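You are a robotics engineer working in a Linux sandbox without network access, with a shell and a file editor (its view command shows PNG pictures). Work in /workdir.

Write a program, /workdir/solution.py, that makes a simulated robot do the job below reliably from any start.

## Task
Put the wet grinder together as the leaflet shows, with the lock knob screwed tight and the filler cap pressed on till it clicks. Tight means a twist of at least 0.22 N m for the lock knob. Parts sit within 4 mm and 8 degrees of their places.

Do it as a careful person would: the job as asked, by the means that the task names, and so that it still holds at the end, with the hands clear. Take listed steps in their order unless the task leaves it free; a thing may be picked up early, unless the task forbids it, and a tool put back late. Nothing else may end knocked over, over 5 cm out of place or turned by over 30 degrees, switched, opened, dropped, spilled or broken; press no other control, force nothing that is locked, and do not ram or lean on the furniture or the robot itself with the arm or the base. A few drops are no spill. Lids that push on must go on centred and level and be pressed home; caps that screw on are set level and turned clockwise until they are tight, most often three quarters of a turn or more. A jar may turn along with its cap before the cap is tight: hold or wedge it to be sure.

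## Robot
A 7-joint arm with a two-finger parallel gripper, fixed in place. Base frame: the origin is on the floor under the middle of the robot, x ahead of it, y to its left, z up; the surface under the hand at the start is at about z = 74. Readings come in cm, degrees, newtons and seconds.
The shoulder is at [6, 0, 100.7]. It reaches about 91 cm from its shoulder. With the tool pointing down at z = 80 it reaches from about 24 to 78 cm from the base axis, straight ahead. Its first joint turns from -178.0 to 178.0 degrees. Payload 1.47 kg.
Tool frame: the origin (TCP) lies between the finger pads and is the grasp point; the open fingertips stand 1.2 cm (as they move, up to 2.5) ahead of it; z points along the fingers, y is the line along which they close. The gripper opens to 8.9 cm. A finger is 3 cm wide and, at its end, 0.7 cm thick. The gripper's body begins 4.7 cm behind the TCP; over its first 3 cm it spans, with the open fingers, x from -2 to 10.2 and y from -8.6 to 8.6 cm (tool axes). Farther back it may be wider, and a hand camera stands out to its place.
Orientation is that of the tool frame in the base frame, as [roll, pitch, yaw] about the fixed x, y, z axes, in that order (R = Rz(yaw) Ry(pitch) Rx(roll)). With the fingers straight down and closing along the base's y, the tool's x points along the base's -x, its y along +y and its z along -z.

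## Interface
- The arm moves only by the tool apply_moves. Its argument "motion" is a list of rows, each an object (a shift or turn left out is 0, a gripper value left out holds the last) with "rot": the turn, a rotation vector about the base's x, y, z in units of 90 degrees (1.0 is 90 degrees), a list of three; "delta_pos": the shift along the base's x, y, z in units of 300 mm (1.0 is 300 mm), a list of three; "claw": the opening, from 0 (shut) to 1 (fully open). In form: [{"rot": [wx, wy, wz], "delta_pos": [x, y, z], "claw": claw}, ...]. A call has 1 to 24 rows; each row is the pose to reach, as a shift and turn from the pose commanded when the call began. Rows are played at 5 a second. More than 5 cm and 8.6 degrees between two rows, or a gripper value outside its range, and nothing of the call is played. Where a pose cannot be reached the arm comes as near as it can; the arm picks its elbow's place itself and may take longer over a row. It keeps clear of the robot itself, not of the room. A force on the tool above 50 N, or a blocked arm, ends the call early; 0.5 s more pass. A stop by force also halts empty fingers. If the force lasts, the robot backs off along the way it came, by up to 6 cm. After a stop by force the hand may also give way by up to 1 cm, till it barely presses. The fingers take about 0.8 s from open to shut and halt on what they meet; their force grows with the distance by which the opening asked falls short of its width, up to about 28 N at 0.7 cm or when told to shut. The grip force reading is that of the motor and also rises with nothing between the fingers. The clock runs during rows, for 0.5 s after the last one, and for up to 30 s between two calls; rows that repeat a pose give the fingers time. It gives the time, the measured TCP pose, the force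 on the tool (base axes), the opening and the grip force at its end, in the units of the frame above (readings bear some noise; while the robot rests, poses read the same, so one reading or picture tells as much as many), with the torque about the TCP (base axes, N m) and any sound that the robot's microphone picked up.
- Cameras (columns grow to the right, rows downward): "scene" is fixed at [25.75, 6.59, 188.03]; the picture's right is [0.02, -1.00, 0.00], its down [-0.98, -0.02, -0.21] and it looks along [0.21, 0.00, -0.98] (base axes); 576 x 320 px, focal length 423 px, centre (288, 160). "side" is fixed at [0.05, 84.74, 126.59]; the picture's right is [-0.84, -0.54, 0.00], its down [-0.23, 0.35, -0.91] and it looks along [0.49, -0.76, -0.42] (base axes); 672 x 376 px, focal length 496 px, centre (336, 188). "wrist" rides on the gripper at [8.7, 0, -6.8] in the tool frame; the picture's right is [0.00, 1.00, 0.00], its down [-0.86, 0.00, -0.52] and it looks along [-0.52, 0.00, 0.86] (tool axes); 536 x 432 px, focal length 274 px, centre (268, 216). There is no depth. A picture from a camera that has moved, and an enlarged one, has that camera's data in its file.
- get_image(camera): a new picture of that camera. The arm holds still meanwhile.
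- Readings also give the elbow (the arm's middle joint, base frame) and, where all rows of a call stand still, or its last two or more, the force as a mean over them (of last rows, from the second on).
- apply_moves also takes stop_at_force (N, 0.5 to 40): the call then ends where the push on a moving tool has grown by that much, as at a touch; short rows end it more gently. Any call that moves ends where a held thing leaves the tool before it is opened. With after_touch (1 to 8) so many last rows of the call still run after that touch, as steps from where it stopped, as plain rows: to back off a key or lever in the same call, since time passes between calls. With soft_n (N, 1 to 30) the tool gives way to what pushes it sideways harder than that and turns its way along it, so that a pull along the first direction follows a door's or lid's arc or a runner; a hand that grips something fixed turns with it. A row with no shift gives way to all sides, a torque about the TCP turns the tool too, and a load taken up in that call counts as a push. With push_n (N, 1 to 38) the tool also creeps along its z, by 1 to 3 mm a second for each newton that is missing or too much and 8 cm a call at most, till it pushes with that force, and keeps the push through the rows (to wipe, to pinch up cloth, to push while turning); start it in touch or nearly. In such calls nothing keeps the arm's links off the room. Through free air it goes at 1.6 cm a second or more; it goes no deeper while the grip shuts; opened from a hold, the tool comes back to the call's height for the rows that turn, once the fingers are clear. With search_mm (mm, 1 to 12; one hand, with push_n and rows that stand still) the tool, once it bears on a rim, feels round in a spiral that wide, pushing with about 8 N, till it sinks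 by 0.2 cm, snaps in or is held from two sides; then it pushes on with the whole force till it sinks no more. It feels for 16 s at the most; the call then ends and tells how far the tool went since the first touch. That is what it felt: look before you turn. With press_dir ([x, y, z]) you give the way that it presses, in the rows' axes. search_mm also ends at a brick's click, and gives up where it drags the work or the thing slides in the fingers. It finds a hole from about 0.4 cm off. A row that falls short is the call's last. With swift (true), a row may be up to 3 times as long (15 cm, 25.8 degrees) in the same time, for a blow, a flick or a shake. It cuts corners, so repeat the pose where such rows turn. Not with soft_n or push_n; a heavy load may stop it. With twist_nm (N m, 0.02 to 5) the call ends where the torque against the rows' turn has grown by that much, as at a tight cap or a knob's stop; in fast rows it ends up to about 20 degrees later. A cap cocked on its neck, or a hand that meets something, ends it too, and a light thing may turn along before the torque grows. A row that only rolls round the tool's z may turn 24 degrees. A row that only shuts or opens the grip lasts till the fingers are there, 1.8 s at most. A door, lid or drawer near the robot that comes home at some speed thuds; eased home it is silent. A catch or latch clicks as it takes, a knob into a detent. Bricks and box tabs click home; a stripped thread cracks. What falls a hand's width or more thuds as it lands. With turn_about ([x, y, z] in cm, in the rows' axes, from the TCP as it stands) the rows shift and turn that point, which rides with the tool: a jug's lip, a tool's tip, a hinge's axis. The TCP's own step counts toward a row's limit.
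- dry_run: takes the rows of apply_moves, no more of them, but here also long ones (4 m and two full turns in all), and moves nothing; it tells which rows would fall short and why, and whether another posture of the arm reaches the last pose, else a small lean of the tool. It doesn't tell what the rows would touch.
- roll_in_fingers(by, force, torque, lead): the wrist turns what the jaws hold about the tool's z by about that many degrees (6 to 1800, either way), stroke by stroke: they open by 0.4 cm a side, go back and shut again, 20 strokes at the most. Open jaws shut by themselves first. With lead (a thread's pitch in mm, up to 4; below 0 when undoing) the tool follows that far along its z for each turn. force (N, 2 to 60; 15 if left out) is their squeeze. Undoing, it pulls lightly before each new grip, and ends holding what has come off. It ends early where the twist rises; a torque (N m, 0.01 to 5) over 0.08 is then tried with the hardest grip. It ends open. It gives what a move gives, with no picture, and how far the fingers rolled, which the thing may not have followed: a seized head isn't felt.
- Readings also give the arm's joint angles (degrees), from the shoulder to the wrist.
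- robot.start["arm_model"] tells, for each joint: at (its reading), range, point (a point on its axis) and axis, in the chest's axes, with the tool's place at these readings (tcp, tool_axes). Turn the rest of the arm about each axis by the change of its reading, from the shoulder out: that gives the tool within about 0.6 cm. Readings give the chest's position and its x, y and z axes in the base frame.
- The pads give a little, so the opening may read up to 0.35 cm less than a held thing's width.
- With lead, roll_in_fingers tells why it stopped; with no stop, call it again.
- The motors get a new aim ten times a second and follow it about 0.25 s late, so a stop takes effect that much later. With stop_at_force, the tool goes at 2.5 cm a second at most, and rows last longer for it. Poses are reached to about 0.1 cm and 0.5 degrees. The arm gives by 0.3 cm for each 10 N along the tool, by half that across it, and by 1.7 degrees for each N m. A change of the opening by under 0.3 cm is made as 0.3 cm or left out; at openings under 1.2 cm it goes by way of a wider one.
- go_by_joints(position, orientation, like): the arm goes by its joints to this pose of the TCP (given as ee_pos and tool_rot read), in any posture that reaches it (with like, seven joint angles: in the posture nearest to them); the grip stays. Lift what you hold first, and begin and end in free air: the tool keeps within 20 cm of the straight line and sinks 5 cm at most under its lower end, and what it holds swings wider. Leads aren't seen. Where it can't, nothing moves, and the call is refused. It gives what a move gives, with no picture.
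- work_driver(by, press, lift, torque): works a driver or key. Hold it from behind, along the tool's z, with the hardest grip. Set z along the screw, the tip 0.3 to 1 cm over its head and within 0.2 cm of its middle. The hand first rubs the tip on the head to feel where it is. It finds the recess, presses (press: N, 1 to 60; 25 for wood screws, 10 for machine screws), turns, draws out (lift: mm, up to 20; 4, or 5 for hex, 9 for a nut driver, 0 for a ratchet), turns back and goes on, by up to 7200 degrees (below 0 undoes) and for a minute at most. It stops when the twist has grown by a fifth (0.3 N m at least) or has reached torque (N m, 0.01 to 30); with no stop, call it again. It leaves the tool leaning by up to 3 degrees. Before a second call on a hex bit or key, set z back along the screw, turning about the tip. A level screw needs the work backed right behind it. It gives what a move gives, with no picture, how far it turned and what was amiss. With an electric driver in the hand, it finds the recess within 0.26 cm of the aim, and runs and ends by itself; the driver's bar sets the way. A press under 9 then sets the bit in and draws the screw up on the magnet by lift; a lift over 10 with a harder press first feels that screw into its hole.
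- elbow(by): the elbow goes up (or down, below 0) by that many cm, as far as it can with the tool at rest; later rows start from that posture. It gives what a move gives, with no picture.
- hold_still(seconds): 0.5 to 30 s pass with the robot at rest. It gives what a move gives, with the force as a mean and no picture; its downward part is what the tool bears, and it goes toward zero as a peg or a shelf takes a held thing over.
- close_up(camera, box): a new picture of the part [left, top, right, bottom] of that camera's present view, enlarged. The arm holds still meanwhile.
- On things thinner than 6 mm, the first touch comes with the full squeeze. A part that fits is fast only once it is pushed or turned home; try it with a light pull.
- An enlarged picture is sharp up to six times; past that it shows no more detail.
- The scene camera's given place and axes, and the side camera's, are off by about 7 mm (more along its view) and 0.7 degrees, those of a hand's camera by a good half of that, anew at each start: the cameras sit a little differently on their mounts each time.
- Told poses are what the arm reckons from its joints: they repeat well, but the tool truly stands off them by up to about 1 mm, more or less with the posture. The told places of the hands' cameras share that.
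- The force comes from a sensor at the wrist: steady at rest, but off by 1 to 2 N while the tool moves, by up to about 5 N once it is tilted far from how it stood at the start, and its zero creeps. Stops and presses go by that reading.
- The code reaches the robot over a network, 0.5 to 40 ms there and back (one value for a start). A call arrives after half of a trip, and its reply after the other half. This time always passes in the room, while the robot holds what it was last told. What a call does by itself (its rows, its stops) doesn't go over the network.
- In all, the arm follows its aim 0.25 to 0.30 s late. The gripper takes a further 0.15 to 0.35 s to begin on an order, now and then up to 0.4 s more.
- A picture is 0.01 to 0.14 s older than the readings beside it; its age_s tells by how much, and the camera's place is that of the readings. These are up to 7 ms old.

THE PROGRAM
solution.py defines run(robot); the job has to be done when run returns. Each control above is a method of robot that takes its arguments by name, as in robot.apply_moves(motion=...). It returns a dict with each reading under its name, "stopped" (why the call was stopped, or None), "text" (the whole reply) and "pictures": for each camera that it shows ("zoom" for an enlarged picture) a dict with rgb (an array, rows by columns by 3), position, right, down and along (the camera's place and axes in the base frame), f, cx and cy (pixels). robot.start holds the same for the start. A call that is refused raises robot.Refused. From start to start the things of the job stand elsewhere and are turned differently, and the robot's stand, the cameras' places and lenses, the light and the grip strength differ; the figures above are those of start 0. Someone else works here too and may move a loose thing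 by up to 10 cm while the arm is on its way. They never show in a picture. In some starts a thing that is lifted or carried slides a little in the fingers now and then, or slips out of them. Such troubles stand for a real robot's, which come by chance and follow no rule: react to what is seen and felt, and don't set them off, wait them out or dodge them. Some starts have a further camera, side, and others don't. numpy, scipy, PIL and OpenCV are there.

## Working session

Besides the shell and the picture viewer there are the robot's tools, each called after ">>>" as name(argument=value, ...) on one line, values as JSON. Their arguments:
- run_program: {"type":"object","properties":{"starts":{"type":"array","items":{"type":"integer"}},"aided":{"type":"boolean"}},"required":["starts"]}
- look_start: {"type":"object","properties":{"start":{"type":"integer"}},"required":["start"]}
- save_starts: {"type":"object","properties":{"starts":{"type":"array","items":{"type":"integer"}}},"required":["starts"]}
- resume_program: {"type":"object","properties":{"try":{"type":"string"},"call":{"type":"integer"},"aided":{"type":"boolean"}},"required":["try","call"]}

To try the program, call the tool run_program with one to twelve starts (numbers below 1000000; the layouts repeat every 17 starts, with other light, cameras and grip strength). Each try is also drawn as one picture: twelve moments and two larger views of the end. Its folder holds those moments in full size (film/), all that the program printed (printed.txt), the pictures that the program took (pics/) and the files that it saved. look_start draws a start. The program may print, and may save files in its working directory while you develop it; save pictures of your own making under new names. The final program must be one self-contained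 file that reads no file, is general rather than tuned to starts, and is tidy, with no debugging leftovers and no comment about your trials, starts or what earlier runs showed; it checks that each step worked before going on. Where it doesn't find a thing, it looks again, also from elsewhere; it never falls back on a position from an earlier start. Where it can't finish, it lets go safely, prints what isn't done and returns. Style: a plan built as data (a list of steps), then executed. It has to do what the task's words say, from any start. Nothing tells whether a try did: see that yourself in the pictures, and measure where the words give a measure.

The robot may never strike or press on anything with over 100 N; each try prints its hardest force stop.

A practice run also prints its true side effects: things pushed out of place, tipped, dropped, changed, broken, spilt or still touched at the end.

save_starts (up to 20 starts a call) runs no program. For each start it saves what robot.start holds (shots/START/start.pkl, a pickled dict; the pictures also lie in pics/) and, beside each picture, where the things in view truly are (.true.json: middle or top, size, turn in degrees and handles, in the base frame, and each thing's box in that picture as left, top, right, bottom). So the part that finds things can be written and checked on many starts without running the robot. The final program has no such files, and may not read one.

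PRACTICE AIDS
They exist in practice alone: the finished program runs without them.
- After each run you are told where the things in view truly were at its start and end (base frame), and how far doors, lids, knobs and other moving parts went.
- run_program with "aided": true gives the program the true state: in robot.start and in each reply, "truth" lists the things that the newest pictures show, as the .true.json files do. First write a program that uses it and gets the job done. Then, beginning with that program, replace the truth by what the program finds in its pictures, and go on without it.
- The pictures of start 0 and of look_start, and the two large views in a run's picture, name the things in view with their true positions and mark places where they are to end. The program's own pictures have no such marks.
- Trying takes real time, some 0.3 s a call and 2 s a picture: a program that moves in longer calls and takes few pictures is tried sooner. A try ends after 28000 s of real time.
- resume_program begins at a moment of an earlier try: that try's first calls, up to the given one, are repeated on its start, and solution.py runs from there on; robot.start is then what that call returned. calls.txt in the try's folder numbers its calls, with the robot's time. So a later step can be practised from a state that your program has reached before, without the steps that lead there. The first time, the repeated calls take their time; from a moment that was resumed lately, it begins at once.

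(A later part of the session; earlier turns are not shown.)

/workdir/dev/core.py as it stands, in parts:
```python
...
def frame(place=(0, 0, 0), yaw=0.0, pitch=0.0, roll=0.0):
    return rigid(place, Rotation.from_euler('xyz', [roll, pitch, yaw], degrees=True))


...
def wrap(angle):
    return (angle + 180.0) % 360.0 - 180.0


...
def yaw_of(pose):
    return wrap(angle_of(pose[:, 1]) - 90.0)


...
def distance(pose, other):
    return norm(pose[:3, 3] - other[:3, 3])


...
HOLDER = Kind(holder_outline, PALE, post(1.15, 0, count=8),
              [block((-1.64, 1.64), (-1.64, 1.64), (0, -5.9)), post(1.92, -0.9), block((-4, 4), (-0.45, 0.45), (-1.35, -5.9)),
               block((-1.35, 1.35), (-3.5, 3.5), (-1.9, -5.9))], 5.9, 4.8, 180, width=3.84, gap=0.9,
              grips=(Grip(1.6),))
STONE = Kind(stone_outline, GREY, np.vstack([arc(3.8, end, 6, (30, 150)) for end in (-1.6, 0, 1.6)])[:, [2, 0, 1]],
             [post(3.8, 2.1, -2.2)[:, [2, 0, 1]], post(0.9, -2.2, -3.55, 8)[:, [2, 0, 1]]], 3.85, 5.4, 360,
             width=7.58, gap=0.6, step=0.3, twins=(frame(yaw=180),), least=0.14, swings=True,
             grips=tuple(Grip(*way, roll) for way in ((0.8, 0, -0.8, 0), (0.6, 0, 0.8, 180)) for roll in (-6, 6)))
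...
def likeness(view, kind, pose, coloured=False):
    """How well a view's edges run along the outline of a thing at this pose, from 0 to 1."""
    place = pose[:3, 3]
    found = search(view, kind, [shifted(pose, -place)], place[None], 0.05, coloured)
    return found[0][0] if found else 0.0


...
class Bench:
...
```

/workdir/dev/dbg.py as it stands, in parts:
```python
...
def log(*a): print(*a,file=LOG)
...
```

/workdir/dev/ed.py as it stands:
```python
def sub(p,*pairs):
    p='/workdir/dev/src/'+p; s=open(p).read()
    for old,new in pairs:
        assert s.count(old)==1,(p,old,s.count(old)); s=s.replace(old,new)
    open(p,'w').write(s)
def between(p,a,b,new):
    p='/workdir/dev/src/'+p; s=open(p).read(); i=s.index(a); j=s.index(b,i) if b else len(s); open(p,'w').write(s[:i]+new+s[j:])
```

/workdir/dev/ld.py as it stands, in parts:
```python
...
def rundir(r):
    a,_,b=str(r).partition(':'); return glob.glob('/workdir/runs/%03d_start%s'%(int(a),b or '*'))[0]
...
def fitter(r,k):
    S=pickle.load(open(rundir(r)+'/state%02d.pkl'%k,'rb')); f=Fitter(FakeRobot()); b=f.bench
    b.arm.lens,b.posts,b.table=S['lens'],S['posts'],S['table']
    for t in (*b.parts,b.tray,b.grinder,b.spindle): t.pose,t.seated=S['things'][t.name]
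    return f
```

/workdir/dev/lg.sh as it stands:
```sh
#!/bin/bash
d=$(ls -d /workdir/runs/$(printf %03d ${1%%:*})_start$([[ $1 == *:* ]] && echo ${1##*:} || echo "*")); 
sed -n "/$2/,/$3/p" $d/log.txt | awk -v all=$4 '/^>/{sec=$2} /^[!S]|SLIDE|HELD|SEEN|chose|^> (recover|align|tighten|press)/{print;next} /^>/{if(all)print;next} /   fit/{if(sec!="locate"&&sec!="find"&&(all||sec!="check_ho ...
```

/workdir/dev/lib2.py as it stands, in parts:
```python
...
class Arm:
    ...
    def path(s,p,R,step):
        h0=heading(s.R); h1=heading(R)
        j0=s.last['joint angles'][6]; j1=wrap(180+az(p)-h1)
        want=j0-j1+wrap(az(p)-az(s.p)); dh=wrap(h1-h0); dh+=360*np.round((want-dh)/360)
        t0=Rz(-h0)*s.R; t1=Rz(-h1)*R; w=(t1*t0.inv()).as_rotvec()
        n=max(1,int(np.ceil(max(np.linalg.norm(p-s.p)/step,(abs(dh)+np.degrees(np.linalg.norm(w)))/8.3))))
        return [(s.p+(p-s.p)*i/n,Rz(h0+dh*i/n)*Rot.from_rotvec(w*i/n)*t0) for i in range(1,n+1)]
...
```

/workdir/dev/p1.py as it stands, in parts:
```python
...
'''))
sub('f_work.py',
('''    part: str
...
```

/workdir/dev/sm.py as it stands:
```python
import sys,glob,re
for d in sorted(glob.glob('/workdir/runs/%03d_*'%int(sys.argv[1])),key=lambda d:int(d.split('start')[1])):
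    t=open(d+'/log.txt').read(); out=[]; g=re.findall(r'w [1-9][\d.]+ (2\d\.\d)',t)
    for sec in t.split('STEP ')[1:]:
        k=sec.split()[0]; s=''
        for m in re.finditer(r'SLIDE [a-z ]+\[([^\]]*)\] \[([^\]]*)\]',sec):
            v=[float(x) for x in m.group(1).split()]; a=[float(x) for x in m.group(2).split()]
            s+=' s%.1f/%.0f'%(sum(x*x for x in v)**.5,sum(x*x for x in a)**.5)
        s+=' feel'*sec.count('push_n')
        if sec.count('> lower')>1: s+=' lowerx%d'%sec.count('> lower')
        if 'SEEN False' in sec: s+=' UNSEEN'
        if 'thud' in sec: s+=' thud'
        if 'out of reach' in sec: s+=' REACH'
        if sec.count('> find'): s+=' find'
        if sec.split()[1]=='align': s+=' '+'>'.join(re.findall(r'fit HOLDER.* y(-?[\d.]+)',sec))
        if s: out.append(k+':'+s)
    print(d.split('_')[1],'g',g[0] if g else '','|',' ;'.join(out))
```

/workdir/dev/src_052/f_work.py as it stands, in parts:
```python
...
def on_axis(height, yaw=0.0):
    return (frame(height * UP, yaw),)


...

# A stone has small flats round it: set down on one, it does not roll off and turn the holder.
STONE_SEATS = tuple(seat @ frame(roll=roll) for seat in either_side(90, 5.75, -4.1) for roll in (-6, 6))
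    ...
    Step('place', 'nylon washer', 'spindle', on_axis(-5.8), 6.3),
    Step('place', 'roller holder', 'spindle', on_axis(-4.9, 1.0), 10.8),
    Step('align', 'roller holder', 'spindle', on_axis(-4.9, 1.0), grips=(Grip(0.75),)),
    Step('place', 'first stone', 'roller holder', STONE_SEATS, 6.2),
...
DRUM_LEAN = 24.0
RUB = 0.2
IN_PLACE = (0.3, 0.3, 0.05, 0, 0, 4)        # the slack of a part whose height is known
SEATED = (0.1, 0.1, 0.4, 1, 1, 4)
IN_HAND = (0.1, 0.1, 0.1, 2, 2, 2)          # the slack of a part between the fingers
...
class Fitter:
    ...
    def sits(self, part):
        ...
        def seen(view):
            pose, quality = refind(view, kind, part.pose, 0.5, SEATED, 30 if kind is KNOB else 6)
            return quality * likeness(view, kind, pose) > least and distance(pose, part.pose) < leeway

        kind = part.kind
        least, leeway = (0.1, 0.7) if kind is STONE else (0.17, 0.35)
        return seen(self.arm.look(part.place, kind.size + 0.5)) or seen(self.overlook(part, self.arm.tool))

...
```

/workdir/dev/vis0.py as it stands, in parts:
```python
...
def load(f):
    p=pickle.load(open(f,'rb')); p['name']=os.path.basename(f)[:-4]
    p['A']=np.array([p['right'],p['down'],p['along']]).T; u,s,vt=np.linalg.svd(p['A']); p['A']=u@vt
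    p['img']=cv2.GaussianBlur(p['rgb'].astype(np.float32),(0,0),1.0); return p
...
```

```bash
cd /workdir/dev; python sm.py 52; ls /workdir/runs/052_start84/film /workdir/runs/052_start84/pics | head -30; python - <<'EOF'
import glob,re,pickle,sys
sys.path.insert(0,'.')
from ld import *
end={'51:56':-2,'51:64':-1,'51:65':-2,'51:66':-1,'51:67':-2,'51:68':-3,'51:69':0,'51:70':-2,'51:71':-4,'51:72':-3,'51:73':-3,'52:54':-2,'52:74':0,'52:75':-2,'52:76':-3,'52:77':-2,'52:78':-3,'52:79':-1,'52:80':-3,'52:81':-3,'52:82':-2,'52:83':-2,'52:84':-5}
for r,e in end.items():
    g=yaw_of(fitter(r,0).bench.grinder.pose); t=open(rundir(r)+'/log.txt').read(); out=[]
    for sec in t.split('STEP ')[1:]:
        k=int(sec.split()[0])
        if 4<=k<=8: out.append([round((float(y)-g+90)%180-90,1) for y in re.findall(r'fit HOLDER.* y(-?[\d.]+)',sec)])
    print(r,round(g-90,1),out,'end',e)
EOF
```

```text
start54 g 20.2 | 1: s1.0/0 ;4: -134.5 ;8: s0.1/3
start74 g 27.7 | 0: lowerx2 ;4: -128.1
start75 g 27.8 | 1: s0.3/0 ;4: -176.1
start76 g 26.3 | 1: s1.5/0 s0.5/0 s0.6/0 ;4: -130.7 ;6: s0.4/3 ;14: s0.4/0
start77 g 27.8 | 1: s0.8/0 s0.1/1 ;4: -177.7 ;6: s0.4/2 ;9: s0.3/0
start78 g 28.0 | 4: 136.1
start79 g 25.7 | 4: 132.8>137.0 ;6: s0.3/2
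start80 g 27.9 | 1: s0.5/0 ;4: -175.5
start81 g 27.7 | 0: lowerx2 ;1: s0.2/0 ;4: -176.6 ;7: s0.4/2 s0.2/0 feel
start82 g 27.8 | 4: -128.0>-132.1 ;5: s0.3/2
start83 g 27.8 | 4: 179.2
start84 g 27.7 | 0: lowerx2 ;4: -136.9
/workdir/runs/052_start84/film:
00_0s.png
01_30s.png
02_86s.png
03_110s.png
04_160s.png
05_229s.png
06_318s.png
07_442s.png
08_610s.png
09_713s.png
10_835s.png
11_935s.png

/workdir/runs/052_start84/pics:
000_scene.json
000_scene.png
000_side.json
000_side.png
000_wrist.json
000_wrist.png
001_scene.json
001_scene.png
005_zoom.json
005_zoom.png
008_zoom.json
008_zoom.png
011_zoom.json
011_zoom.png
014_zoom.json
51:56 -44.5 [[np.float64(1.0)], [np.float64(1.0)], [np.float64(1.1)], [np.float64(1.0)], [np.float64(0.6)]] end -2
51:64 -87.8 [[np.float64(1.2)], [np.float64(1.3)], [np.float64(1.4)], [np.float64(1.2)], [np.float64(0.9)]] end -1
51:65 -43.5 [[np.float64(0.8)], [np.float64(0.8)], [np.float64(1.0)], [np.float64(0.8)], [np.float64(1.1)]] end -2
51:66 -91.1 [[np.float64(1.0)], [np.float64(1.0)], [np.float64(0.9)], [np.float64(0.7)], [np.float64(0.3)]] end -1
51:67 -48.2 [[np.float64(1.1)], [np.float64(1.1)], [np.float64(1.4)], [np.float64(1.6)], [np.float64(1.7)]] end -2
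51:68 -87.3 [[np.float64(0.9)], [np.float64(1.0)], [np.float64(0.7)], [np.float64(1.0)], [np.float64(0.9)]] end -3
51:69 -85.5 [[np.float64(0.9)], [np.float64(0.9)], [np.float64(2.3)], [np.float64(2.2)], [np.float64(2.3)]] end 0
51:70 -136.7 [[np.float64(1.2)], [np.float64(1.2)], [np.float64(1.2)], [np.float64(1.4)], [np.float64(0.8)]] end -2
51:71 -45.6 [[np.float64(0.9)], [np.float64(0.8)], [np.float64(0.9)], [np.float64(0.8)], [np.float64(1.0)]] end -4
51:72 -48.3 [[np.float64(-3.7), np.float64(0.8)], [np.float64(0.8)], [np.float64(0.8)], [np.float64(0.1)], [np.float64(0.1)]] end -3
51:73 -44.9 [[np.float64(0.6)], [np.float64(0.6)], [np.float64(0.6)], [np.float64(0.6)], [np.float64(0.5)]] end -3
52:54 -45.7 [[np.float64(1.2)], [np.float64(1.3)], [np.float64(1.2)], [np.float64(1.1)], [np.float64(1.4)]] end -2
52:74 -39.2 [[np.float64(1.1)], [np.float64(1.3)], [np.float64(1.2)], [np.float64(1.3)], [np.float64(1.1)]] end 0
52:75 -87.4 [[np.float64(1.3)], [np.float64(1.7)], [np.float64(1.5)], [np.float64(1.2)], [np.float64(0.9)]] end -2
52:76 -41.4 [[np.float64(0.7)], [np.float64(0.8)], [np.float64(0.6)], [np.float64(0.6)], [np.float64(0.4)]] end -3
52:77 -88.8 [[np.float64(1.1)], [np.float64(1.1)], [np.float64(1.2)], [np.float64(1.0)], [np.float64(0.7)]] end -2
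52:78 -134.9 [[np.float64(1.0)], [np.float64(1.0)], [np.float64(1.0)], [np.float64(0.8)], [np.float64(0.2)]] end -3
52:79 -134.1 [[np.float64(-3.1), np.float64(1.1)], [np.float64(1.1)], [np.float64(1.2)], [np.float64(1.2)], [np.float64(1.1)]] end -1
52:80 -86.5 [[np.float64(1.0)], [np.float64(1.0)], [np.float64(0.9)], [np.float64(0.8)], [np.float64(0.9)]] end -3
52:81 -87.3 [[np.float64(0.7)], [np.float64(0.6)], [np.float64(0.6)], [np.float64(0.6)], [np.float64(0.7)]] end -3
52:82 -43.2 [[np.float64(5.2), np.float64(1.1)], [np.float64(1.0)], [np.float64(0.8)], [np.float64(1.0)], [np.float64(1.1)]] end -2
52:83 -91.7 [[np.float64(0.9)], [np.float64(1.0)], [np.float64(1.0)], [np.float64(1.1)], [np.float64(0.6)]] end -2
52:84 -47.7 [[np.float64(0.8)], [np.float64(0.8)], [np.float64(1.0)], [np.float64(1.3)], [np.float64(1.2)]] end -5
```

```bash
cd /workdir/dev; cat > p3.py <<'EOF'
from ed import *
sub('f_work.py',
('''# A stone has small flats''','''# Screwing the knob down drags the holder a little clockwise, so it is set ahead by that much.
HOLDER_SEATS = on_axis(-4.9, 3.0)
# A stone has small flats'''),
("'spindle', on_axis(-4.9, 1.0), 10.8)","'spindle', HOLDER_SEATS, 10.8)"),
("'spindle', on_axis(-4.9, 1.0), grips","'spindle', HOLDER_SEATS, grips"))
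EOF
python p3.py; python build.py dbg.py; cp -r src src_053
```

```text
(no output)
```

>>> run_program(starts=[85,86,87,88,89,90,91,92,93,94,95,96])

```text
start 85: the program ran to its end; ended at 938 s after 531 calls; force stops 0; side effects: none; picture: runs/053_start85/film.png
truly, at the start (base frame, cm): wet grinder middle [49.3, 10.5, 85.6], turned -87.0 degrees; drive ring middle [60.3, -9.5, 75.0], turned -91.0 degrees; grinder drum middle [39.8, 37.6, 79.4], turned -88.0 degrees; nylon washer middle [60.2, -21.0, 75.4], turned -91.0 degrees; roller holder middle [51.3, -10.9, 77.3], turned -91.0 degrees; roller stone middle [36.3, -9.6, 78.2], turned -91.0 degrees; batter wiper middle [43.3, -10.0, 77.7], turned 179.0 degrees; roller stone middle [36.2, -18.9, 78.2], turned -91.0 degrees; batter wiper middle [43.2, -18.0, 77.7], turned 179.0 degrees; pressure plate middle [51.7, -20.1, 75.2], turned -91.0 degrees; steel spring middle [59.8, -15.8, 75.3], turned -91.0 degrees; drum lid middle [63.5, 37.2, 77.9], turned -94.0 degrees; lock knob middle [67.8, -10.1, 75.5], turned -91.0 degrees; filler cap middle [67.4, -19.6, 75.1], turned -91.0 degrees; teal tray middle [51.3, -14.9, 76.7], turned -91.0 degrees
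truly, at the end (base frame, cm): wet grinder middle [49.3, 10.5, 85.6], turned -87.0 degrees; drive ring middle [44.4, 10.3, 82.1], turned 118.0 degrees; grinder drum middle [44.3, 10.2, 88.1], turned -130.0 degrees; nylon washer middle [44.3, 10.3, 91.3], turned -54.0 degrees; roller holder middle [44.3, 10.3, 89.4], turned -87.0 degrees; roller stone middle [44.7, 5.2, 88.3], turned -85.0 degrees; batter wiper middle [50.3, 10.6, 88.1], turned -87.0 degrees; roller stone middle [43.9, 15.4, 88.3], turned 96.0 degrees; batter wiper middle [38.4, 10.0, 88.1], turned 93.0 degrees; pressure plate middle [44.4, 10.3, 93.2], turned -55.0 degrees; steel spring middle [44.4, 10.3, 94.9], turned -56.0 degrees; drum lid middle [44.3, 10.2, 96.6], turned -109.0 degrees; lock knob middle [44.3, 10.3, 97.0], turned -172.0 degrees; filler cap middle [44.3, 10.2, 100.1], turned -119.0 degrees
place drive ring: it slipped out of the fingers
place lock knob: the fingers did not close on it

start 86: the program ran to its end; ended at 910 s after 504 calls; force stops 0; side effects: none; picture: runs/053_start86/film.png
truly, at the start (base frame, cm): wet grinder middle [45.0, 17.9, 85.6], turned -85.0 degrees; drive ring middle [55.1, -4.4, 75.0], turned -88.0 degrees; grinder drum middle [34.5, 42.5, 79.4], turned -90.0 degrees; nylon washer middle [55.5, -15.9, 75.4], turned -88.0 degrees; roller holder middle [46.2, -6.2, 77.3], turned -88.0 degrees; roller stone middle [31.1, -5.5, 78.2], turned -88.0 degrees; batter wiper middle [38.1, -5.7, 77.7], turned -178.0 degrees; roller stone middle [31.4, -14.8, 78.2], turned -88.0 degrees; batter wiper middle [38.4, -13.7, 77.7], turned -178.0 degrees; pressure plate middle [47.0, -15.4, 75.2], turned -88.0 degrees; steel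 spring middle [54.8, -10.7, 75.3], turned -88.0 degrees; drum lid middle [59.9, 45.4, 77.9], turned -85.0 degrees; lock knob middle [62.6, -4.6, 75.5], turned -88.0 degrees; filler cap middle [62.6, -14.1, 75.1], turned -88.0 degrees; teal tray middle [46.3, -10.2, 76.7], turned -88.0 degrees
truly, at the end (base frame, cm): wet grinder middle [45.0, 17.9, 85.6], turned -85.0 degrees; drive ring middle [40.1, 17.6, 82.1], turned 17.0 degrees; grinder drum middle [40.1, 17.5, 88.1], turned -116.0 degrees; nylon washer middle [40.1, 17.5, 91.3], turned -62.0 degrees; roller holder middle [40.1, 17.6, 89.4], turned -85.0 degrees; roller stone middle [40.7, 12.5, 88.3], turned -83.0 degrees; batter wiper middle [46.1, 18.1, 88.1], turned -85.0 degrees; roller stone middle [39.5, 22.6, 88.3], turned 97.0 degrees; batter wiper middle [34.1, 17.1, 88.1], turned 95.0 degrees; pressure plate middle [40.1, 17.5, 93.2], turned -26.0 degrees; steel spring middle [40.2, 17.6, 94.9], turned -43.0 degrees; drum lid middle [40.2, 17.6, 96.6], turned -99.0 degrees; lock knob middle [40.1, 17.5, 97.0], turned -107.0 degrees; filler cap middle [40.2, 17.6, 100.1], turned -137.0 degrees
place pressure plate: it is not where it was

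start 87: the program ran to its end; ended at 928 s after 534 calls; force stops 0; side effects: none; picture: runs/053_start87/film.png
truly, at the start (base frame, cm): wet grinder middle [36.6, -33.9, 85.6], turned -137.0 degrees; drive ring middle [31.8, -58.0, 75.0], turned -135.0 degrees; grinder drum middle [50.9, -12.0, 79.4], turned -135.0 degrees; nylon washer middle [23.7, -66.1, 75.4], turned -135.0 degrees; roller holder middle [24.4, -52.7, 77.3], turned -135.0 degrees; roller stone middle [14.6, -41.3, 78.2], turned -135.0 degrees; batter wiper middle [19.3, -46.5, 77.7], turned 135.0 degrees; roller stone middle [8.0, -47.9, 78.2], turned -135.0 degrees; batter wiper middle [13.6, -52.1, 77.7], turned 135.0 degrees; pressure plate middle [18.2, -59.5, 75.2], turned -135.0 degrees; steel spring middle [27.0, -62.1, 75.3], turned -135.0 degrees; drum lid middle [71.0, -28.5, 77.9], turned -138.0 degrees; lock knob middle [36.8, -63.6, 75.5], turned -135.0 degrees; filler cap middle [29.8, -70.1, 75.1], turned -135.0 degrees; teal tray middle [21.6, -55.5, 76.7], turned -135.0 degrees
truly, at the end (base frame, cm): wet grinder middle [36.6, -33.9, 85.6], turned -137.0 degrees; drive ring middle [33.2, -30.3, 82.1], turned -87.0 degrees; grinder drum middle [33.2, -30.4, 88.1], turned -155.0 degrees; roller holder middle [33.3, -30.3, 89.4], turned -137.0 degrees; roller stone middle [36.8, -26.8, 88.3], turned 46.0 degrees; batter wiper middle [37.4, -34.7, 88.1], turned -137.0 degrees; roller stone middle [29.6, -34.0, 88.3], turned -134.0 degrees; batter wiper middle [29.2, -25.9, 88.1], turned 43.0 degrees; pressure plate middle [33.2, -30.2, 93.2], turned -107.0 degrees; steel spring middle [33.2, -30.2, 94.9], turned -117.0 degrees; drum lid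 middle [33.3, -30.4, 96.6], turned -161.0 degrees; filler cap middle [33.3, -30.4, 100.1], turned -164.0 degrees

start 88: the program ran to its end; ended at 912 s after 527 calls; force stops 0; side effects: none; picture: runs/053_start88/film.png
truly, at the start (base frame, cm): wet grinder middle [25.7, 48.7, 85.6], turned -46.0 degrees; drive ring middle [47.4, 42.4, 75.0], turned -45.0 degrees; grinder drum middle [2.5, 61.4, 79.4], turned -41.0 degrees; nylon washer middle [55.5, 34.3, 75.4], turned -45.0 degrees; roller holder middle [42.1, 35.0, 77.3], turned -45.0 degrees; roller stone middle [30.7, 25.2, 78.2], turned -45.0 degrees; batter wiper middle [35.9, 29.9, 77.7], turned -135.0 degrees; roller stone middle [37.2, 18.6, 78.2], turned -45.0 degrees; batter wiper middle [41.5, 24.2, 77.7], turned -135.0 degrees; pressure plate middle [48.9, 28.8, 75.2], turned -45.0 degrees; steel spring middle [51.5, 37.6, 75.3], turned -45.0 degrees; drum lid middle [18.7, 80.3, 77.9], turned -42.0 degrees; lock knob middle [53.0, 47.4, 75.5], turned -45.0 degrees; filler cap middle [59.5, 40.4, 75.1], turned -45.0 degrees; teal tray middle [44.9, 32.2, 76.7], turned -45.0 degrees
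truly, at the end (base frame, cm): wet grinder middle [25.7, 48.7, 85.6], turned -46.0 degrees; grinder drum middle [22.2, 45.3, 88.1], turned -76.0 degrees; nylon washer middle [22.1, 45.3, 91.3], turned -14.0 degrees; roller holder middle [22.1, 45.3, 89.4], turned -47.0 degrees; roller stone middle [25.8, 41.7, 88.3], turned -44.0 degrees; batter wiper middle [26.5, 49.4, 88.1], turned -47.0 degrees; roller stone middle [18.5, 48.9, 88.3], turned 136.0 degrees; batter wiper middle [17.8, 41.2, 88.1], turned 134.0 degrees; pressure plate middle [22.1, 45.3, 93.2], turned -20.0 degrees; steel spring middle [22.1, 45.3, 94.9], turned -21.0 degrees; drum lid middle [22.2, 45.4, 96.6], turned -51.0 degrees; lock knob middle [22.1, 45.3, 97.0], turned 168.0 degrees; filler cap middle [22.2, 45.4, 100.1], turned 132.0 degrees
place pressure plate: the fingers did not close on it

start 89: the program ran to its end; ended at 906 s after 535 calls; force stops 0; side effects: none; picture: runs/053_start89/film.png
truly, at the start (base frame, cm): wet grinder middle [39.0, 39.6, 85.6], turned -48.0 degrees; drive ring middle [62.1, 34.4, 75.0], turned -44.0 degrees; grinder drum middle [16.6, 53.5, 79.4], turned -46.0 degrees; nylon washer middle [70.4, 26.4, 75.4], turned -44.0 degrees; roller holder middle [56.9, 26.9, 77.3], turned -44.0 degrees; roller stone middle [45.7, 16.9, 78.2], turned -44.0 degrees; batter wiper middle [50.8, 21.6, 77.7], turned -134.0 degrees; roller stone middle [52.4, 10.4, 78.2], turned -44.0 degrees; batter wiper middle [56.6, 16.1, 77.7], turned -134.0 degrees; pressure plate middle [63.9, 20.8, 75.2], turned -44.0 degrees; steel spring middle [66.3, 29.6, 75.3], turned -44.0 degrees; drum lid middle [35.9, 72.4, 77.9], turned -49.0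 degrees; lock knob middle [67.7, 39.4, 75.5], turned -44.0 degrees; filler cap middle [74.3, 32.6, 75.1], turned -44.0 degrees
truly, at the end (base frame, cm): wet grinder middle [39.0, 39.6, 85.6], turned -48.0 degrees; drive ring middle [35.3, 36.4, 82.1], turned -20.0 degrees; grinder drum middle [35.3, 36.4, 88.1], turned -71.0 degrees; nylon washer middle [35.3, 36.3, 91.3], turned -17.0 degrees; roller holder middle [35.3, 36.4, 89.4], turned -48.0 degrees; roller stone middle [38.8, 32.7, 88.3], turned -45.0 degrees; batter wiper middle [39.8, 40.3, 88.1], turned -48.0 degrees; roller stone middle [31.8, 40.1, 88.3], turned 135.0 degrees; batter wiper middle [30.8, 32.4, 88.1], turned 132.0 degrees; pressure plate middle [35.3, 36.4, 93.2], turned -16.0 degrees; drum lid middle [35.3, 36.4, 96.6], turned -61.0 degrees; lock knob middle [35.3, 36.3, 97.0], turned -133.0 degrees; filler cap middle [35.3, 36.4, 100.1], turned -20.0 degrees

start 90: the program ran to its end; ended at 920 s after 538 calls; force stops 0; side effects: none; picture: runs/053_start90/film.png
truly, at the start (base frame, cm): wet grinder middle [36.3, 34.4, 85.6], turned -45.0 degrees; drive ring middle [62.5, 28.1, 75.0], turned -45.0 degrees; grinder drum middle [15.6, 47.4, 79.4], turned -45.0 degrees; nylon washer middle [70.6, 20.0, 75.4], turned -45.0 degrees; roller holder middle [57.1, 20.7, 77.3], turned -45.0 degrees; roller stone middle [45.7, 11.0, 78.2], turned -45.0 degrees; batter wiper middle [50.9, 15.7, 77.7], turned -135.0 degrees; roller stone middle [52.2, 4.4, 78.2], turned -45.0 degrees; batter wiper middle [56.5, 10.0, 77.7], turned -135.0 degrees; pressure plate middle [64.0, 14.6, 75.2], turned -45.0 degrees; steel spring middle [66.5, 23.3, 75.3],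 turned -45.0 degrees; drum lid middle [31.1, 67.8, 77.9], turned -56.0 degrees; lock knob middle [68.2, 33.1, 75.5], turned -45.0 degrees; filler cap middle [74.6, 26.1, 75.1], turned -45.0 degrees
truly, at the end (base frame, cm): wet grinder middle [36.3, 34.4, 85.6], turned -45.0 degrees; drive ring middle [32.9, 31.0, 82.1], turned 93.0 degrees; grinder drum middle [32.8, 30.9, 88.1], turned -70.0 degrees; nylon washer middle [32.8, 30.9, 91.3], turned -14.0 degrees; roller holder middle [32.8, 31.0, 89.4], turned -45.0 degrees; roller stone middle [36.5, 27.5, 88.3], turned -42.0 degrees; batter wiper middle [37.1, 35.1, 88.1], turned -45.0 degrees; roller stone middle [29.2, 34.5, 88.3], turned 137.0 degrees; batter wiper middle [28.5, 26.8, 88.1], turned 135.0 degrees; pressure plate middle [32.8, 31.0, 93.2], turned -8.0 degrees; steel spring middle [32.7, 30.9, 94.9], turned -20.0 degrees; drum lid middle [32.7, 31.0, 96.6], turned -77.0 degrees; lock knob middle [32.8, 30.9, 97.0], turned -68.0 degrees; filler cap middle [32.7, 31.0, 100.1], turned -24.0 degrees
place lock knob: it is not where it was

start 91: the program ran to its end; ended at 941 s after 543 calls; force stops 0; side effects: none; picture: runs/053_start91/film.png
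truly, at the start (base frame, cm): wet grinder middle [37.0, 33.5, 85.6], turned -40.0 degrees; drive ring middle [62.4, 27.0, 75.0], turned -45.0 degrees; grinder drum middle [13.5, 49.5, 79.4], turned -49.0 degrees; nylon washer middle [70.6, 19.0, 75.4], turned -45.0 degrees; roller holder middle [57.2, 19.6, 77.3], turned -45.0 degrees; roller stone middle [45.9, 9.7, 78.2], turned -45.0 degrees; batter wiper middle [51.0, 14.4, 77.7], turned -135.0 degrees; roller stone middle [52.5, 3.1, 78.2], turned -45.0 degrees; batter wiper middle [56.7, 8.8, 77.7], turned -135.0 degrees; pressure plate middle [64.1, 13.5, 75.2], turned -45.0 degrees; steel spring middle [66.6, 22.3, 75.3], turned -45.0 degrees; drum lid middle [32.6, 69.3, 77.9], turned -43.0 degrees; lock knob middle [68.0, 32.0, 75.5], turned -45.0 degrees; filler cap middle [74.6, 25.1, 75.1], turned -45.0 degrees; teal tray middle [60.0, 16.8, 76.7], turned -45.0 degrees
truly, at the end (base frame, cm): wet grinder middle [37.0, 33.5, 85.6], turned -40.0 degrees; drive ring middle [33.8, 29.7, 82.1], turned 7.0 degrees; grinder drum middle [33.8, 29.6, 88.1], turned -100.0 degrees; roller holder middle [33.8, 29.7, 89.4], turned -40.0 degrees; roller stone middle [29.8, 32.9, 88.3], turned 143.0 degrees; batter wiper middle [37.7, 34.3, 88.1], turned -40.0 degrees; roller stone middle [37.8, 26.5, 88.3], turned -37.0 degrees; batter wiper middle [29.9, 25.1, 88.1], turned 140.0 degrees; pressure plate middle [33.9, 29.7, 93.2], turned -15.0 degrees; drum lid middle [34.0, 29.8, 96.6], turned -70.0 degrees; lock knob middle [33.8, 29.7, 97.0], turned -59.0 degrees; filler cap middle [34.0, 29.8, 100.1], turned -36.0 degrees

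start 92: the program ran to its end; ended at 974 s after 536 calls; force stops 0; side effects: none; picture: runs/053_start92/film.png
truly, at the start (base frame, cm): wet grinder middle [52.1, 11.5, 85.6], turned -87.0 degrees; drive ring middle [64.0, -9.8, 75.0], turned -91.0 degrees; grinder drum middle [45.3, 40.8, 79.4], turned -89.0 degrees; nylon washer middle [63.8, -21.3, 75.4], turned -91.0 degrees; roller holder middle [54.9, -11.1, 77.3], turned -91.0 degrees; roller stone middle [40.0, -9.7, 78.2], turned -91.0 degrees; batter wiper middle [47.0, -10.2, 77.7], turned 179.0 degrees; roller stone middle [39.8, -19.0, 78.2], turned -91.0 degrees; batter wiper middle [46.8, -18.2, 77.7], turned 179.0 degrees; pressure plate middle [55.3, -20.3, 75.2], turned -91.0 degrees; steel spring middle [63.4, -16.1, 75.3], turned -91.0 degrees; drum lid middle [70.3, 41.2, 77.9], turned -76.0 degrees; lock knob middle [71.5, -10.4, 75.5], turned -91.0 degrees; filler cap middle [71.0, -19.9, 75.1], turned -91.0 degrees; teal tray middle [54.9, -15.1, 76.7], turned -91.0 degrees
truly, at the end (base frame, cm): wet grinder middle [52.1, 11.5, 85.6], turned -87.0 degrees; drive ring middle [47.0, 11.3, 82.1], turned -85.0 degrees; grinder drum middle [47.1, 11.2, 88.1], turned -132.0 degrees; roller holder middle [47.1, 11.3, 89.4], turned -87.0 degrees; roller stone middle [47.3, 6.1, 88.3], turned -88.0 degrees; batter wiper middle [53.1, 11.6, 88.1], turned -87.0 degrees; roller stone middle [46.6, 16.6, 88.3], turned 97.0 degrees; batter wiper middle [41.1, 11.0, 88.1], turned 93.0 degrees; pressure plate middle [47.1, 11.3, 93.2], turned -55.0 degrees; drum lid middle [47.1, 11.3, 96.6], turned -91.0 degrees; filler cap middle [47.1, 11.3, 100.1], turned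 -50.0 degrees
place second stone: it slipped out of the fingers

start 93: the program ran to its end; ended at 855 s after 499 calls; force stops 0; side effects: none; picture: runs/053_start93/film.png
truly, at the start (base frame, cm): wet grinder middle [32.6, 41.1, 85.6], turned -41.0 degrees; drive ring middle [56.0, 35.6, 75.0], turned -48.0 degrees; grinder drum middle [9.0, 54.2, 79.4], turned -38.0 degrees; nylon washer middle [63.6, 27.0, 75.4], turned -48.0 degrees; roller holder middle [50.3, 28.5, 77.3], turned -48.0 degrees; roller stone middle [38.3, 19.3, 78.2], turned -48.0 degrees; batter wiper middle [43.8, 23.7, 77.7], turned -138.0 degrees; roller stone middle [44.5, 12.4, 78.2], turned -48.0 degrees; batter wiper middle [49.1, 17.7, 77.7], turned -138.0 degrees; pressure plate middle [56.8, 21.9, 75.2], turned -48.0 degrees; steel spring middle [59.8, 30.5, 75.3], turned -48.0 degrees; drum lid middle [25.0, 75.0, 77.9], turned -51.0 degrees; lock knob middle [61.9, 40.2, 75.5], turned -48.0 degrees; filler cap middle [68.0, 32.9, 75.1], turned -48.0 degrees; teal tray middle [52.9, 25.5, 76.7], turned -48.0 degrees
truly, at the end (base frame, cm): wet grinder middle [32.6, 41.1, 85.6], turned -41.0 degrees; drive ring middle [29.4, 37.5, 82.1], turned 78.0 degrees; grinder drum middle [29.4, 37.4, 88.1], turned -61.0 degrees; nylon washer middle [29.3, 37.4, 91.3], turned -31.0 degrees; roller holder middle [29.4, 37.4, 89.4], turned -42.0 degrees; roller stone middle [25.4, 40.7, 88.3], turned 142.0 degrees; batter wiper middle [33.4, 41.9, 88.1], turned -42.0 degrees; roller stone middle [33.3, 34.2, 88.3], turned -39.0 degrees; batter wiper middle [25.4, 33.0, 88.1], turned 138.0 degrees; pressure plate middle [29.3, 37.3, 93.2], turned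 -16.0 degrees; steel spring middle [29.3, 37.4, 94.9], turned -24.0 degrees; drum lid middle [29.4, 37.5, 96.6], turned -74.0 degrees; lock knob middle [29.4, 37.4, 97.0], turned -57.0 degrees; filler cap middle [29.4, 37.5, 100.1], turned -35.0 degrees

start 94: the program ran to its end; ended at 860 s after 492 calls; force stops 0; side effects: none; picture: runs/053_start94/film.png
truly, at the start (base frame, cm): wet grinder middle [53.2, 6.3, 85.6], turned -89.0 degrees; drive ring middle [63.5, -13.9, 75.0], turned -91.0 degrees; grinder drum middle [44.5, 32.0, 79.4], turned -91.0 degrees; nylon washer middle [63.4, -25.4, 75.4], turned -91.0 degrees; roller holder middle [54.5, -15.3, 77.3], turned -91.0 degrees; roller stone middle [39.5, -14.0, 78.2], turned -91.0 degrees; batter wiper middle [46.5, -14.4, 77.7], turned 179.0 degrees; roller stone middle [39.4, -23.3, 78.2], turned -91.0 degrees; batter wiper middle [46.4, -22.4, 77.7], turned 179.0 degrees; pressure plate middle [54.9, -24.5, 75.2], turned -91.0 degrees; steel spring middle [62.9, -20.2, 75.3], turned -91.0 degrees; drum lid middle [69.0, 31.7, 77.9], turned -82.0 degrees; lock knob middle [71.0, -14.5, 75.5], turned -91.0 degrees; filler cap middle [70.6, -24.0, 75.1], turned -91.0 degrees
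truly, at the end (base frame, cm): wet grinder middle [53.2, 6.3, 85.6], turned -89.0 degrees; drive ring middle [48.3, 6.3, 82.1], turned 30.0 degrees; grinder drum middle [48.3, 6.2, 88.1], turned -137.0 degrees; roller holder middle [48.3, 6.2, 89.4], turned -89.0 degrees; roller stone middle [48.5, 1.2, 88.3], turned -86.0 degrees; batter wiper middle [54.3, 6.3, 88.1], turned -89.0 degrees; roller stone middle [48.1, 11.3, 88.3], turned 93.0 degrees; batter wiper middle [42.3, 6.1, 88.1], turned 91.0 degrees; pressure plate middle [48.2, 6.2, 93.2], turned -63.0 degrees; steel spring middle [48.2, 6.2, 94.9], turned -66.0 degrees; drum lid middle [48.4, 6.2, 96.6], turned -99.0 degrees; filler cap middle [48.4, 6.2, 100.1], turned -38.0 degrees

start 95: the program ran to its end; ended at 866 s after 506 calls; force stops 0; side effects: none; picture: runs/053_start95/film.png
truly, at the start (base frame, cm): wet grinder middle [39.2, -29.9, 85.6], turned -135.0 degrees; drive ring middle [31.8, -50.9, 75.0], turned -135.0 degrees; grinder drum middle [51.5, -5.4, 79.4], turned -132.0 degrees; nylon washer middle [23.7, -59.0, 75.4], turned -135.0 degrees; roller holder middle [24.4, -45.6, 77.3], turned -135.0 degrees; roller stone middle [14.6, -34.2, 78.2], turned -135.0 degrees; batter wiper middle [19.3, -39.4, 77.7], turned 135.0 degrees; roller stone middle [8.0, -40.8, 78.2], turned -135.0 degrees; batter wiper middle [13.6, -45.1, 77.7], turned 135.0 degrees; pressure plate middle [18.2, -52.5, 75.2], turned -135.0 degrees; steel spring middle [27.0, -55.0, 75.3], turned -135.0 degrees; drum lid middle [70.4, -22.4, 77.9], turned -144.0 degrees; lock knob middle [36.8, -56.6, 75.5], turned -135.0 degrees; filler cap middle [29.8, -63.1, 75.1], turned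 -135.0 degrees; teal tray middle [21.6, -48.4, 76.7], turned -135.0 degrees
truly, at the end (base frame, cm): wet grinder middle [39.2, -29.9, 85.6], turned -135.0 degrees; grinder drum middle [35.7, -26.4, 88.1], turned -166.0 degrees; nylon washer middle [35.7, -26.4, 91.3], turned -84.0 degrees; roller holder middle [35.7, -26.4, 89.4], turned -135.0 degrees; roller stone middle [32.2, -30.1, 88.3], turned -133.0 degrees; batter wiper middle [40.0, -30.6, 88.1], turned -135.0 degrees; roller stone middle [39.2, -22.7, 88.3], turned 47.0 degrees; batter wiper middle [31.4, -22.2, 88.1], turned 45.0 degrees; pressure plate middle [35.7, -26.4, 93.2], turned -103.0 degrees; steel spring middle [35.7, -26.4, 94.9], turned -108.0 degrees; drum lid middle [35.7, -26.4, 96.6], turned -165.0 degrees; filler cap middle [35.7, -26.4, 100.1], turned -131.0 degrees

start 96: the program ran to its end; ended at 855 s after 493 calls; force stops 0; side effects: none; picture: runs/053_start96/film.png
truly, at the start (base frame, cm): wet grinder middle [48.4, -29.7, 85.6], turned -134.0 degrees; drive ring middle [37.8, -51.6, 75.0], turned -136.0 degrees; grinder drum middle [58.0, -4.9, 79.4], turned -135.0 degrees; nylon washer middle [29.5, -59.6, 75.4], turned -136.0 degrees; roller holder middle [30.5, -46.2, 77.3], turned -136.0 degrees; roller stone middle [20.9, -34.6, 78.2], turned -136.0 degrees; batter wiper middle [25.5, -39.9, 77.7], turned 134.0 degrees; roller stone middle [14.2, -41.1, 78.2], turned -136.0 degrees; batter wiper middle [19.7, -45.5, 77.7], turned 134.0 degrees; pressure plate middle [24.2, -52.9, 75.2], turned -136.0 degrees; steel spring middle [32.9, -55.7, 75.3], turned -136.0 degrees; drum lid middle [78.9, -21.3, 77.9], turned -125.0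 degrees; lock knob middle [42.7, -57.4, 75.5], turned -136.0 degrees; filler cap middle [35.6, -63.8, 75.1], turned -136.0 degrees; teal tray middle [27.6, -49.0, 76.7], turned -136.0 degrees
truly, at the end (base frame, cm): wet grinder middle [48.4, -29.7, 85.6], turned -134.0 degrees; drive ring middle [45.0, -26.3, 82.1], turned -13.0 degrees; grinder drum middle [44.9, -26.3, 88.1], turned -177.0 degrees; roller holder middle [44.9, -26.3, 89.4], turned -135.0 degrees; roller stone middle [41.4, -30.1, 88.3], turned -132.0 degrees; batter wiper middle [49.1, -30.6, 88.1], turned -135.0 degrees; roller stone middle [48.4, -22.6, 88.3], turned 48.0 degrees; batter wiper middle [40.7, -22.0, 88.1], turned 45.0 degrees; pressure plate middle [44.9, -26.3, 93.2], turned -104.0 degrees; steel spring middle [44.9, -26.3, 94.9], turned -105.0 degrees; drum lid middle [45.0, -26.3, 96.6], turned -140.0 degrees; lock knob middle [44.9, -26.3, 97.0], turned -165.0 degrees; filler cap middle [45.0, -26.3, 100.1], turned -61.0 degrees
```

```bash
cd /workdir/dev; python sm.py 53; ./lg.sh 53:92 "STEP 6" "STEP 7" | cut -c1-170; cat > t27.py <<'EOF'
from ld import *
import re
for run in sys.argv[1:]:
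  for d in sorted(glob.glob('/workdir/runs/%03d_*'%int(run))):
    t=open(d+'/log.txt').read(); out=[]; r='%s:%s'%(run,d.split('start')[1])
    for sec in t.split('STEP ')[1:]:
        k=int(sec.split()[0])
        if k in (5,6):
            S=pickle.load(open(d+'/state%02d.pkl'%(k+1),'rb')); pose=S['things']['first stone' if k==5 else 'second stone'][0]
            m=re.findall(r'fit STONE.* y(-?[\d.]+) t([\d.]+) d \[([^\]]*)\] q([\d.]+)\n  SEEN (\w+) lk ([\d.]+)',sec)[-1]
            dd=np.array([float(x) for x in m[2].split()]); ids=re.findall(r'fit STONE \[\d+\] \[([^\]]*)\]',sec)[-1]
            p=np.array([float(x) for x in ids.split()]); e=(frame(yaw=-yaw_of(pose))[:3,:3]@(p-pose[:3,3]))
            out.append('%s y%.1f q%s lk%s'%(e,wrap(float(m[0])-yaw_of(pose)),m[3],m[5]))
    print(r,*out)
EOF
python t27.py 52 53
```

```text
start85 g 20.8 | 0: UNSEEN thud ;1: s0.2/1 s1.9/0 ;4: -173.7 ;5: s0.5/6 ;7: s0.1/6 ;14: s0.2/0
start86 g 27.8 | 4: -172.6
start87 g 21.9 | 0: lowerx2 ;1: s0.4/0 s0.5/0 ;4: 136.5 ;6: s0.4/4
start88 g 27.5 | 1: s0.1/0 s0.3/0 ;4: -137.0>-132.9 ;7: s0.2/4
start89 g 27.2 | 0: lowerx2 ;4: -135.2
start90 g 27.7 | 0: lowerx2 ;4: -132.0
start91 g 22.3 | 0: lowerx2 ;1: s0.2/0 ;4: -129.6>-126.5 ;5: s0.4/6 ;7: s1.7/19 s0.3/10 feel
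start92 g 26.9 | 1: s0.2/0 ;4: -178.7>-174.5 ;6: s0.1/0 feel feel
start93 g 23.6 | 1: s0.7/0 ;4: -127.9 ;6: s0.3/2 ;7: s0.2/5 ;8: s1.5/0 feel
start94 g 27.7 | 1: s0.4/0 ;4: -175.7
start95 g 27.7 | 3: feel ;4: 140.7>137.6 ;5: s0.4/2 ;7: s0.4/2 s0.5/3 feel
start96 g 27.5 | 1: s1.1/0 ;4: 138.3
STEP 6 place second stone robot
 chose 3.74 0.0 Grip(depth=0.8,pitch=0,offset=-0.8,heading=0,roll=6) -90.0
 fit STONE [57] [ 39.78 -19.61 78.22] y-91.0 t0.0 d [ 0.01 0.01 -0.02] q0.77
 fit STONE [56,57] [ 39.78 -19.62 78.21] y-91.1 t0.0 d [ 0.01 0. -0.03] q0.73
 415.4 2 [39.7,-18.82,79.07] [174.1,0.0,89.0] F [-0.4,0.4,-0.1] M [-0.02,-0.07,0.02] w 7.57 28.0
 fit STONE [58] [ 39.77 -19.64 78.22] y-91.0 t0.4 d [-0. -0.02 0. ] q0.67
 HELD second stone pick [-0.8 0. 0.86] seen-held (([-0.02,-0. ,-0. ]),([0. ,0.39,0.04]))
 419.6 11 [39.74,-18.84,92.45] [174.3,0.0,89.1] F [0.0,0.2,0.5] M [0.01,-0.01,0.0] w 1.6 2.6 stopped in row 5: the held thing left the tool
! sight it slipped out of the fingers lk 0.29
! transfer it slipped out of the fingers lk 0.29
> recover
 chose 3.74 0.0 Grip(depth=0.8,pitch=0,offset=-0.8,heading=0,roll=6) -90.0
 fit STONE [61] [ 39.78 -19.32 78.28] y-90.6 t0.0 d [-0. -0.03 -0.02] q0.77
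 fit STONE [60,61] [ 39.79 -19.33 78.27] y-90.6 t0.0 d [-0. 0.01 -0.04] q0.73
 448.6 2 [39.71,-18.53,79.15] [173.9,0.0,89.3] F [0.0,0.4,0.6] M [0.0,0.0,-0.02] w 7.6 28.2
 fit STONE [62] [ 39.79 -19.35 78.26] y-90.6 t0.5 d [-0. -0.02 -0.01] q0.68
 HELD second stone pick [-0.8 0. 0.89] seen-held (([-0.02,-0. , 0.01]),([-0. , 0.48,-0.09]))
 fit HOLDER [63] [47.1 11.23 92.43] y-174.1 t0.0 d [-0.02 -0. 0. ] q0.88
 SLIDE second stone [ 0. -0.01 0.13] [-0. 0.16 -0.01]
 478.8 24 {sf: 4.0} [46.52,16.18,91.89] [179.8,0.1,-84.1] F [0.1,-0.1,-4.8] M [0.01,0.0,0.02] w 7.57 27.8 stopped in row 23: FORCE
 481.9 15 {sf: 4.0} [46.51,16.2,89.83] [179.8,0.1,-84.1] F [0.0,0.4,-4.1] M [-0.11,-0.01,0.02] w 7.57 28.2 stopped in row 13: FORCE
 483.0 5 {sf: 4.0} [46.5,16.21,89.83] [179.8,0.1,-84.1] F [0.0,0.3,-4.3] M [-0.08,-0.03,0.02] w 7.57 27.8 stopped in row 3: FORCE
 500.7 2 {'push_n': 10,} [46.34,16.33,89.79] [-179.8,0.2,-84.9] F [0.0,-5.6,5.8] M [-0.04,-0.03,0.07] w 7.57 27.9 the tool went since the first touch: [-0.23,0.14,-0.04]
 501.9 5 {sf: 4.0} [46.35,16.33,89.79] [-179.9,0.5,-84.9] F [0.0,0.6,-0.5] M [0.04,-0.04,0.03] w 7.57 28.3 stopped in row 3: FORCE
 519.7 2 {'push_n': 10,} [46.52,16.36,89.72] [-179.5,0.8,-82.3] F [-2.3,-2.1,4.2] M [0.04,0.12,0.01] w 7.57 27.3 the tool went since the first touch: [0.16,0.0,-0.04]
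 fit STONE [68] [46.37 17.19 88.31] y97.9 t6.0 d [-0.02 -0. -0.02] q0.62
 SEEN True lk 0.31
STEP 7 place first wiper robot
52:54 [-0.12 -0.12  0.18] y0.0 q0.59 lk0.32 [-0.04  0.02 -0.01] y0.3 q0.64 lk0.35
52:74 [ 0.07 -0.05 -0.04] y0.0 q0.62 lk0.29 [-0.11  0.12  0.2 ] y-0.1 q0.52 lk0.32
52:75 [-0.05 -0.04 -0.03] y-0.2 q0.61 lk0.20 [ 0.   -0.06 -0.01] y0.3 q0.63 lk0.25
52:76 [ 0.01 -0.06 -0.02] y0.4 q0.59 lk0.26 [-0.06  0.07 -0.08] y-0.0 q0.78 lk0.33
52:77 [-0.06  0.03  0.03] y-0.1 q0.64 lk0.35 [-0.09 -0.03 -0.  ] y0.0 q0.63 lk0.33
52:78 [-0.1   0.   -0.03] y-0.3 q0.55 lk0.28 [-0.05 -0.01 -0.06] y0.1 q0.64 lk0.35
52:79 [-0.07  0.02 -0.  ] y-0.0 q0.56 lk0.29 [-0.05  0.03  0.02] y0.1 q0.62 lk0.23
52:80 [-0.1   0.11  0.06] y0.1 q0.55 lk0.30 [ 0.   -0.02 -0.03] y0.3 q0.61 lk0.30
52:81 [-0.07 -0.04 -0.01] y0.4 q0.60 lk0.27 [-0.07  0.08  0.05] y-0.1 q0.61 lk0.34
52:82 [-0.04 -0.03  0.07] y-0.1 q0.63 lk0.30 [-0.01  0.03 -0.01] y0.1 q0.60 lk0.30
52:83 [-0.07  0.06 -0.07] y-0.1 q0.57 lk0.31 [ 0.01 -0.11 -0.03] y0.2 q0.63 lk0.31
52:84 [-0.1  -0.   -0.05] y-0.1 q0.77 lk0.43 [ 0.   -0.05 -0.  ] y-0.4 q0.57 lk0.25
53:85 [-0.05 -0.02 -0.07] y-0.3 q0.82 lk0.30 [ 0.   -0.   -0.06] y0.1 q0.57 lk0.28
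53:86 [ 0.    0.12 -0.07] y-0.1 q0.69 lk0.17 [-0.07 -0.02 -0.03] y0.1 q0.59 lk0.32
53:87 [-0.09  0.02 -0.01] y0.1 q0.61 lk0.28 [ 0.06 -0.01 -0.12] y-0.2 q0.80 lk0.32
53:88 [-0.08 -0.06  0.06] y0.0 q0.50 lk0.31 [ 0.02  0.03 -0.02] y-0.2 q0.65 lk0.30
53:89 [-0.07  0.04 -0.03] y0.2 q0.57 lk0.33 [ 0.01 -0.02  0.05] y0.2 q0.66 lk0.34
53:90 [-0.09 -0.03 -0.1 ] y0.2 q0.64 lk0.33 [-0.05 -0.05 -0.03] y0.2 q0.61 lk0.28
53:91 [-0.01 -0.04 -0.02] y0.3 q0.64 lk0.25 [-0.01 -0.08 -0.02] y-0.1 q0.70 lk0.37
53:92 [-0.08  0.03  0.02] y-0.3 q0.59 lk0.31 [ 0.25  0.12 -0.02] y2.0 q0.62 lk0.31
53:93 [ 0.16 -0.14  0.08] y2.3 q0.43 lk0.26 [-0.1  -0.07 -0.05] y0.1 q0.73 lk0.39
53:94 [-0.07 -0.07  0.  ] y-0.1 q0.59 lk0.26 [ 0.02 -0.05  0.  ] y0.0 q0.53 lk0.28
53:95 [-0.1   0.11 -0.04] y-0.3 q0.59 lk0.28 [-0.02  0.03 -0.04] y0.3 q0.65 lk0.32
53:96 [-0.07  0.01  0.01] y0.3 q0.50 lk0.30 [-0.01 -0.02 -0.02] y0.1 q0.58 lk0.28
```

```bash
cd /workdir/dev; cat > p4.py <<'EOF'
from ed import *
sub('f_work.py',
('''            return quality * likeness(view, kind, pose) > least and distance(pose, part.pose) < leeway

        kind = part.kind
        least, leeway = (0.1, 0.7) if kind is STONE else (0.17, 0.35)
''','''            return quality * likeness(view, kind, pose) > least and distance(pose, part.pose) < LEEWAY

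        kind, least = part.kind, 0.1 if part.kind is STONE else 0.17
'''),
('RUB = 0.2\n','RUB = 0.2\nLEEWAY = 0.35           # how far from its seat a part may be seen\n'))
EOF
python p4.py; cat > x_resit.py <<'EOF'
_s0=Fitter.sits; _l0=Bench.locate; NLOC={}
def _sits(self,part):
    r=_s0(self,part)
    return r and NLOC.get(part.name,0)>=2
def _loc(self,part):
    NLOC[part.name]=NLOC.get(part.name,0)+1
    return _l0(self,part)
Fitter.sits=_sits; Bench.locate=_loc
EOF
STOP=8 python resume.py 53:94 5 x_resit.py
```

```text
runs/053_start94 159 492
```

>>> resume_program(try="runs/053_start94", call=159)

```text
start 94: the program ran to its end; ended at 739 s after 280 calls; force stops 0; side effects: none; picture: runs/054_start94/film.png
truly, at the start (base frame, cm): wet grinder middle [53.2, 6.3, 85.6], turned -89.0 degrees; drive ring middle [63.5, -13.9, 75.0], turned -91.0 degrees; grinder drum middle [44.5, 32.0, 79.4], turned -91.0 degrees; nylon washer middle [63.4, -25.4, 75.4], turned -91.0 degrees; roller holder middle [54.5, -15.3, 77.3], turned -91.0 degrees; roller stone middle [39.5, -14.0, 78.2], turned -91.0 degrees; batter wiper middle [46.5, -14.4, 77.7], turned 179.0 degrees; roller stone middle [39.4, -23.3, 78.2], turned -91.0 degrees; batter wiper middle [46.4, -22.4, 77.7], turned 179.0 degrees; pressure plate middle [54.9, -24.5, 75.2], turned -91.0 degrees; steel spring middle [62.9, -20.2, 75.3], turned -91.0 degrees; drum lid middle [69.0, 31.7, 77.9], turned -82.0 degrees; lock knob middle [71.0, -14.5, 75.5], turned -91.0 degrees; filler cap middle [70.6, -24.0, 75.1], turned -91.0 degrees
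truly, at the end (base frame, cm): wet grinder middle [53.2, 6.3, 85.6], turned -89.0 degrees; drive ring middle [48.3, 6.3, 82.1], turned 31.0 degrees; grinder drum middle [48.3, 6.2, 88.1], turned -137.0 degrees; roller holder middle [48.3, 6.2, 89.4], turned -87.0 degrees; roller stone middle [48.6, 1.2, 88.3], turned -87.0 degrees; batter wiper middle [54.3, 6.6, 88.1], turned -87.0 degrees; roller stone middle [47.9, 11.3, 88.3], turned 95.0 degrees; batter wiper middle [42.3, 5.9, 88.1], turned 93.0 degrees; pressure plate middle [54.9, -24.5, 75.2], turned -91.0 degrees; steel spring middle [62.9, -20.2, 75.3], turned -91.0 degrees; drum lid middle [69.0, 31.7, 77.9], turned -82.0 degrees; lock knob middle [71.0, -14.5, 75.5], turned -91.0 degrees; filler cap middle [70.6, -24.0, 75.1], turned -91.0 degrees
place first stone: it does not sit in its place
place second stone: it does not sit in its place
place first wiper: it does not sit in its place
place second wiper: it does not sit in its place
Giving up: stop.  Not done: place pressure plate, place spring, place lock knob, tighten lock knob, place lid, place filler cap, press filler cap
```

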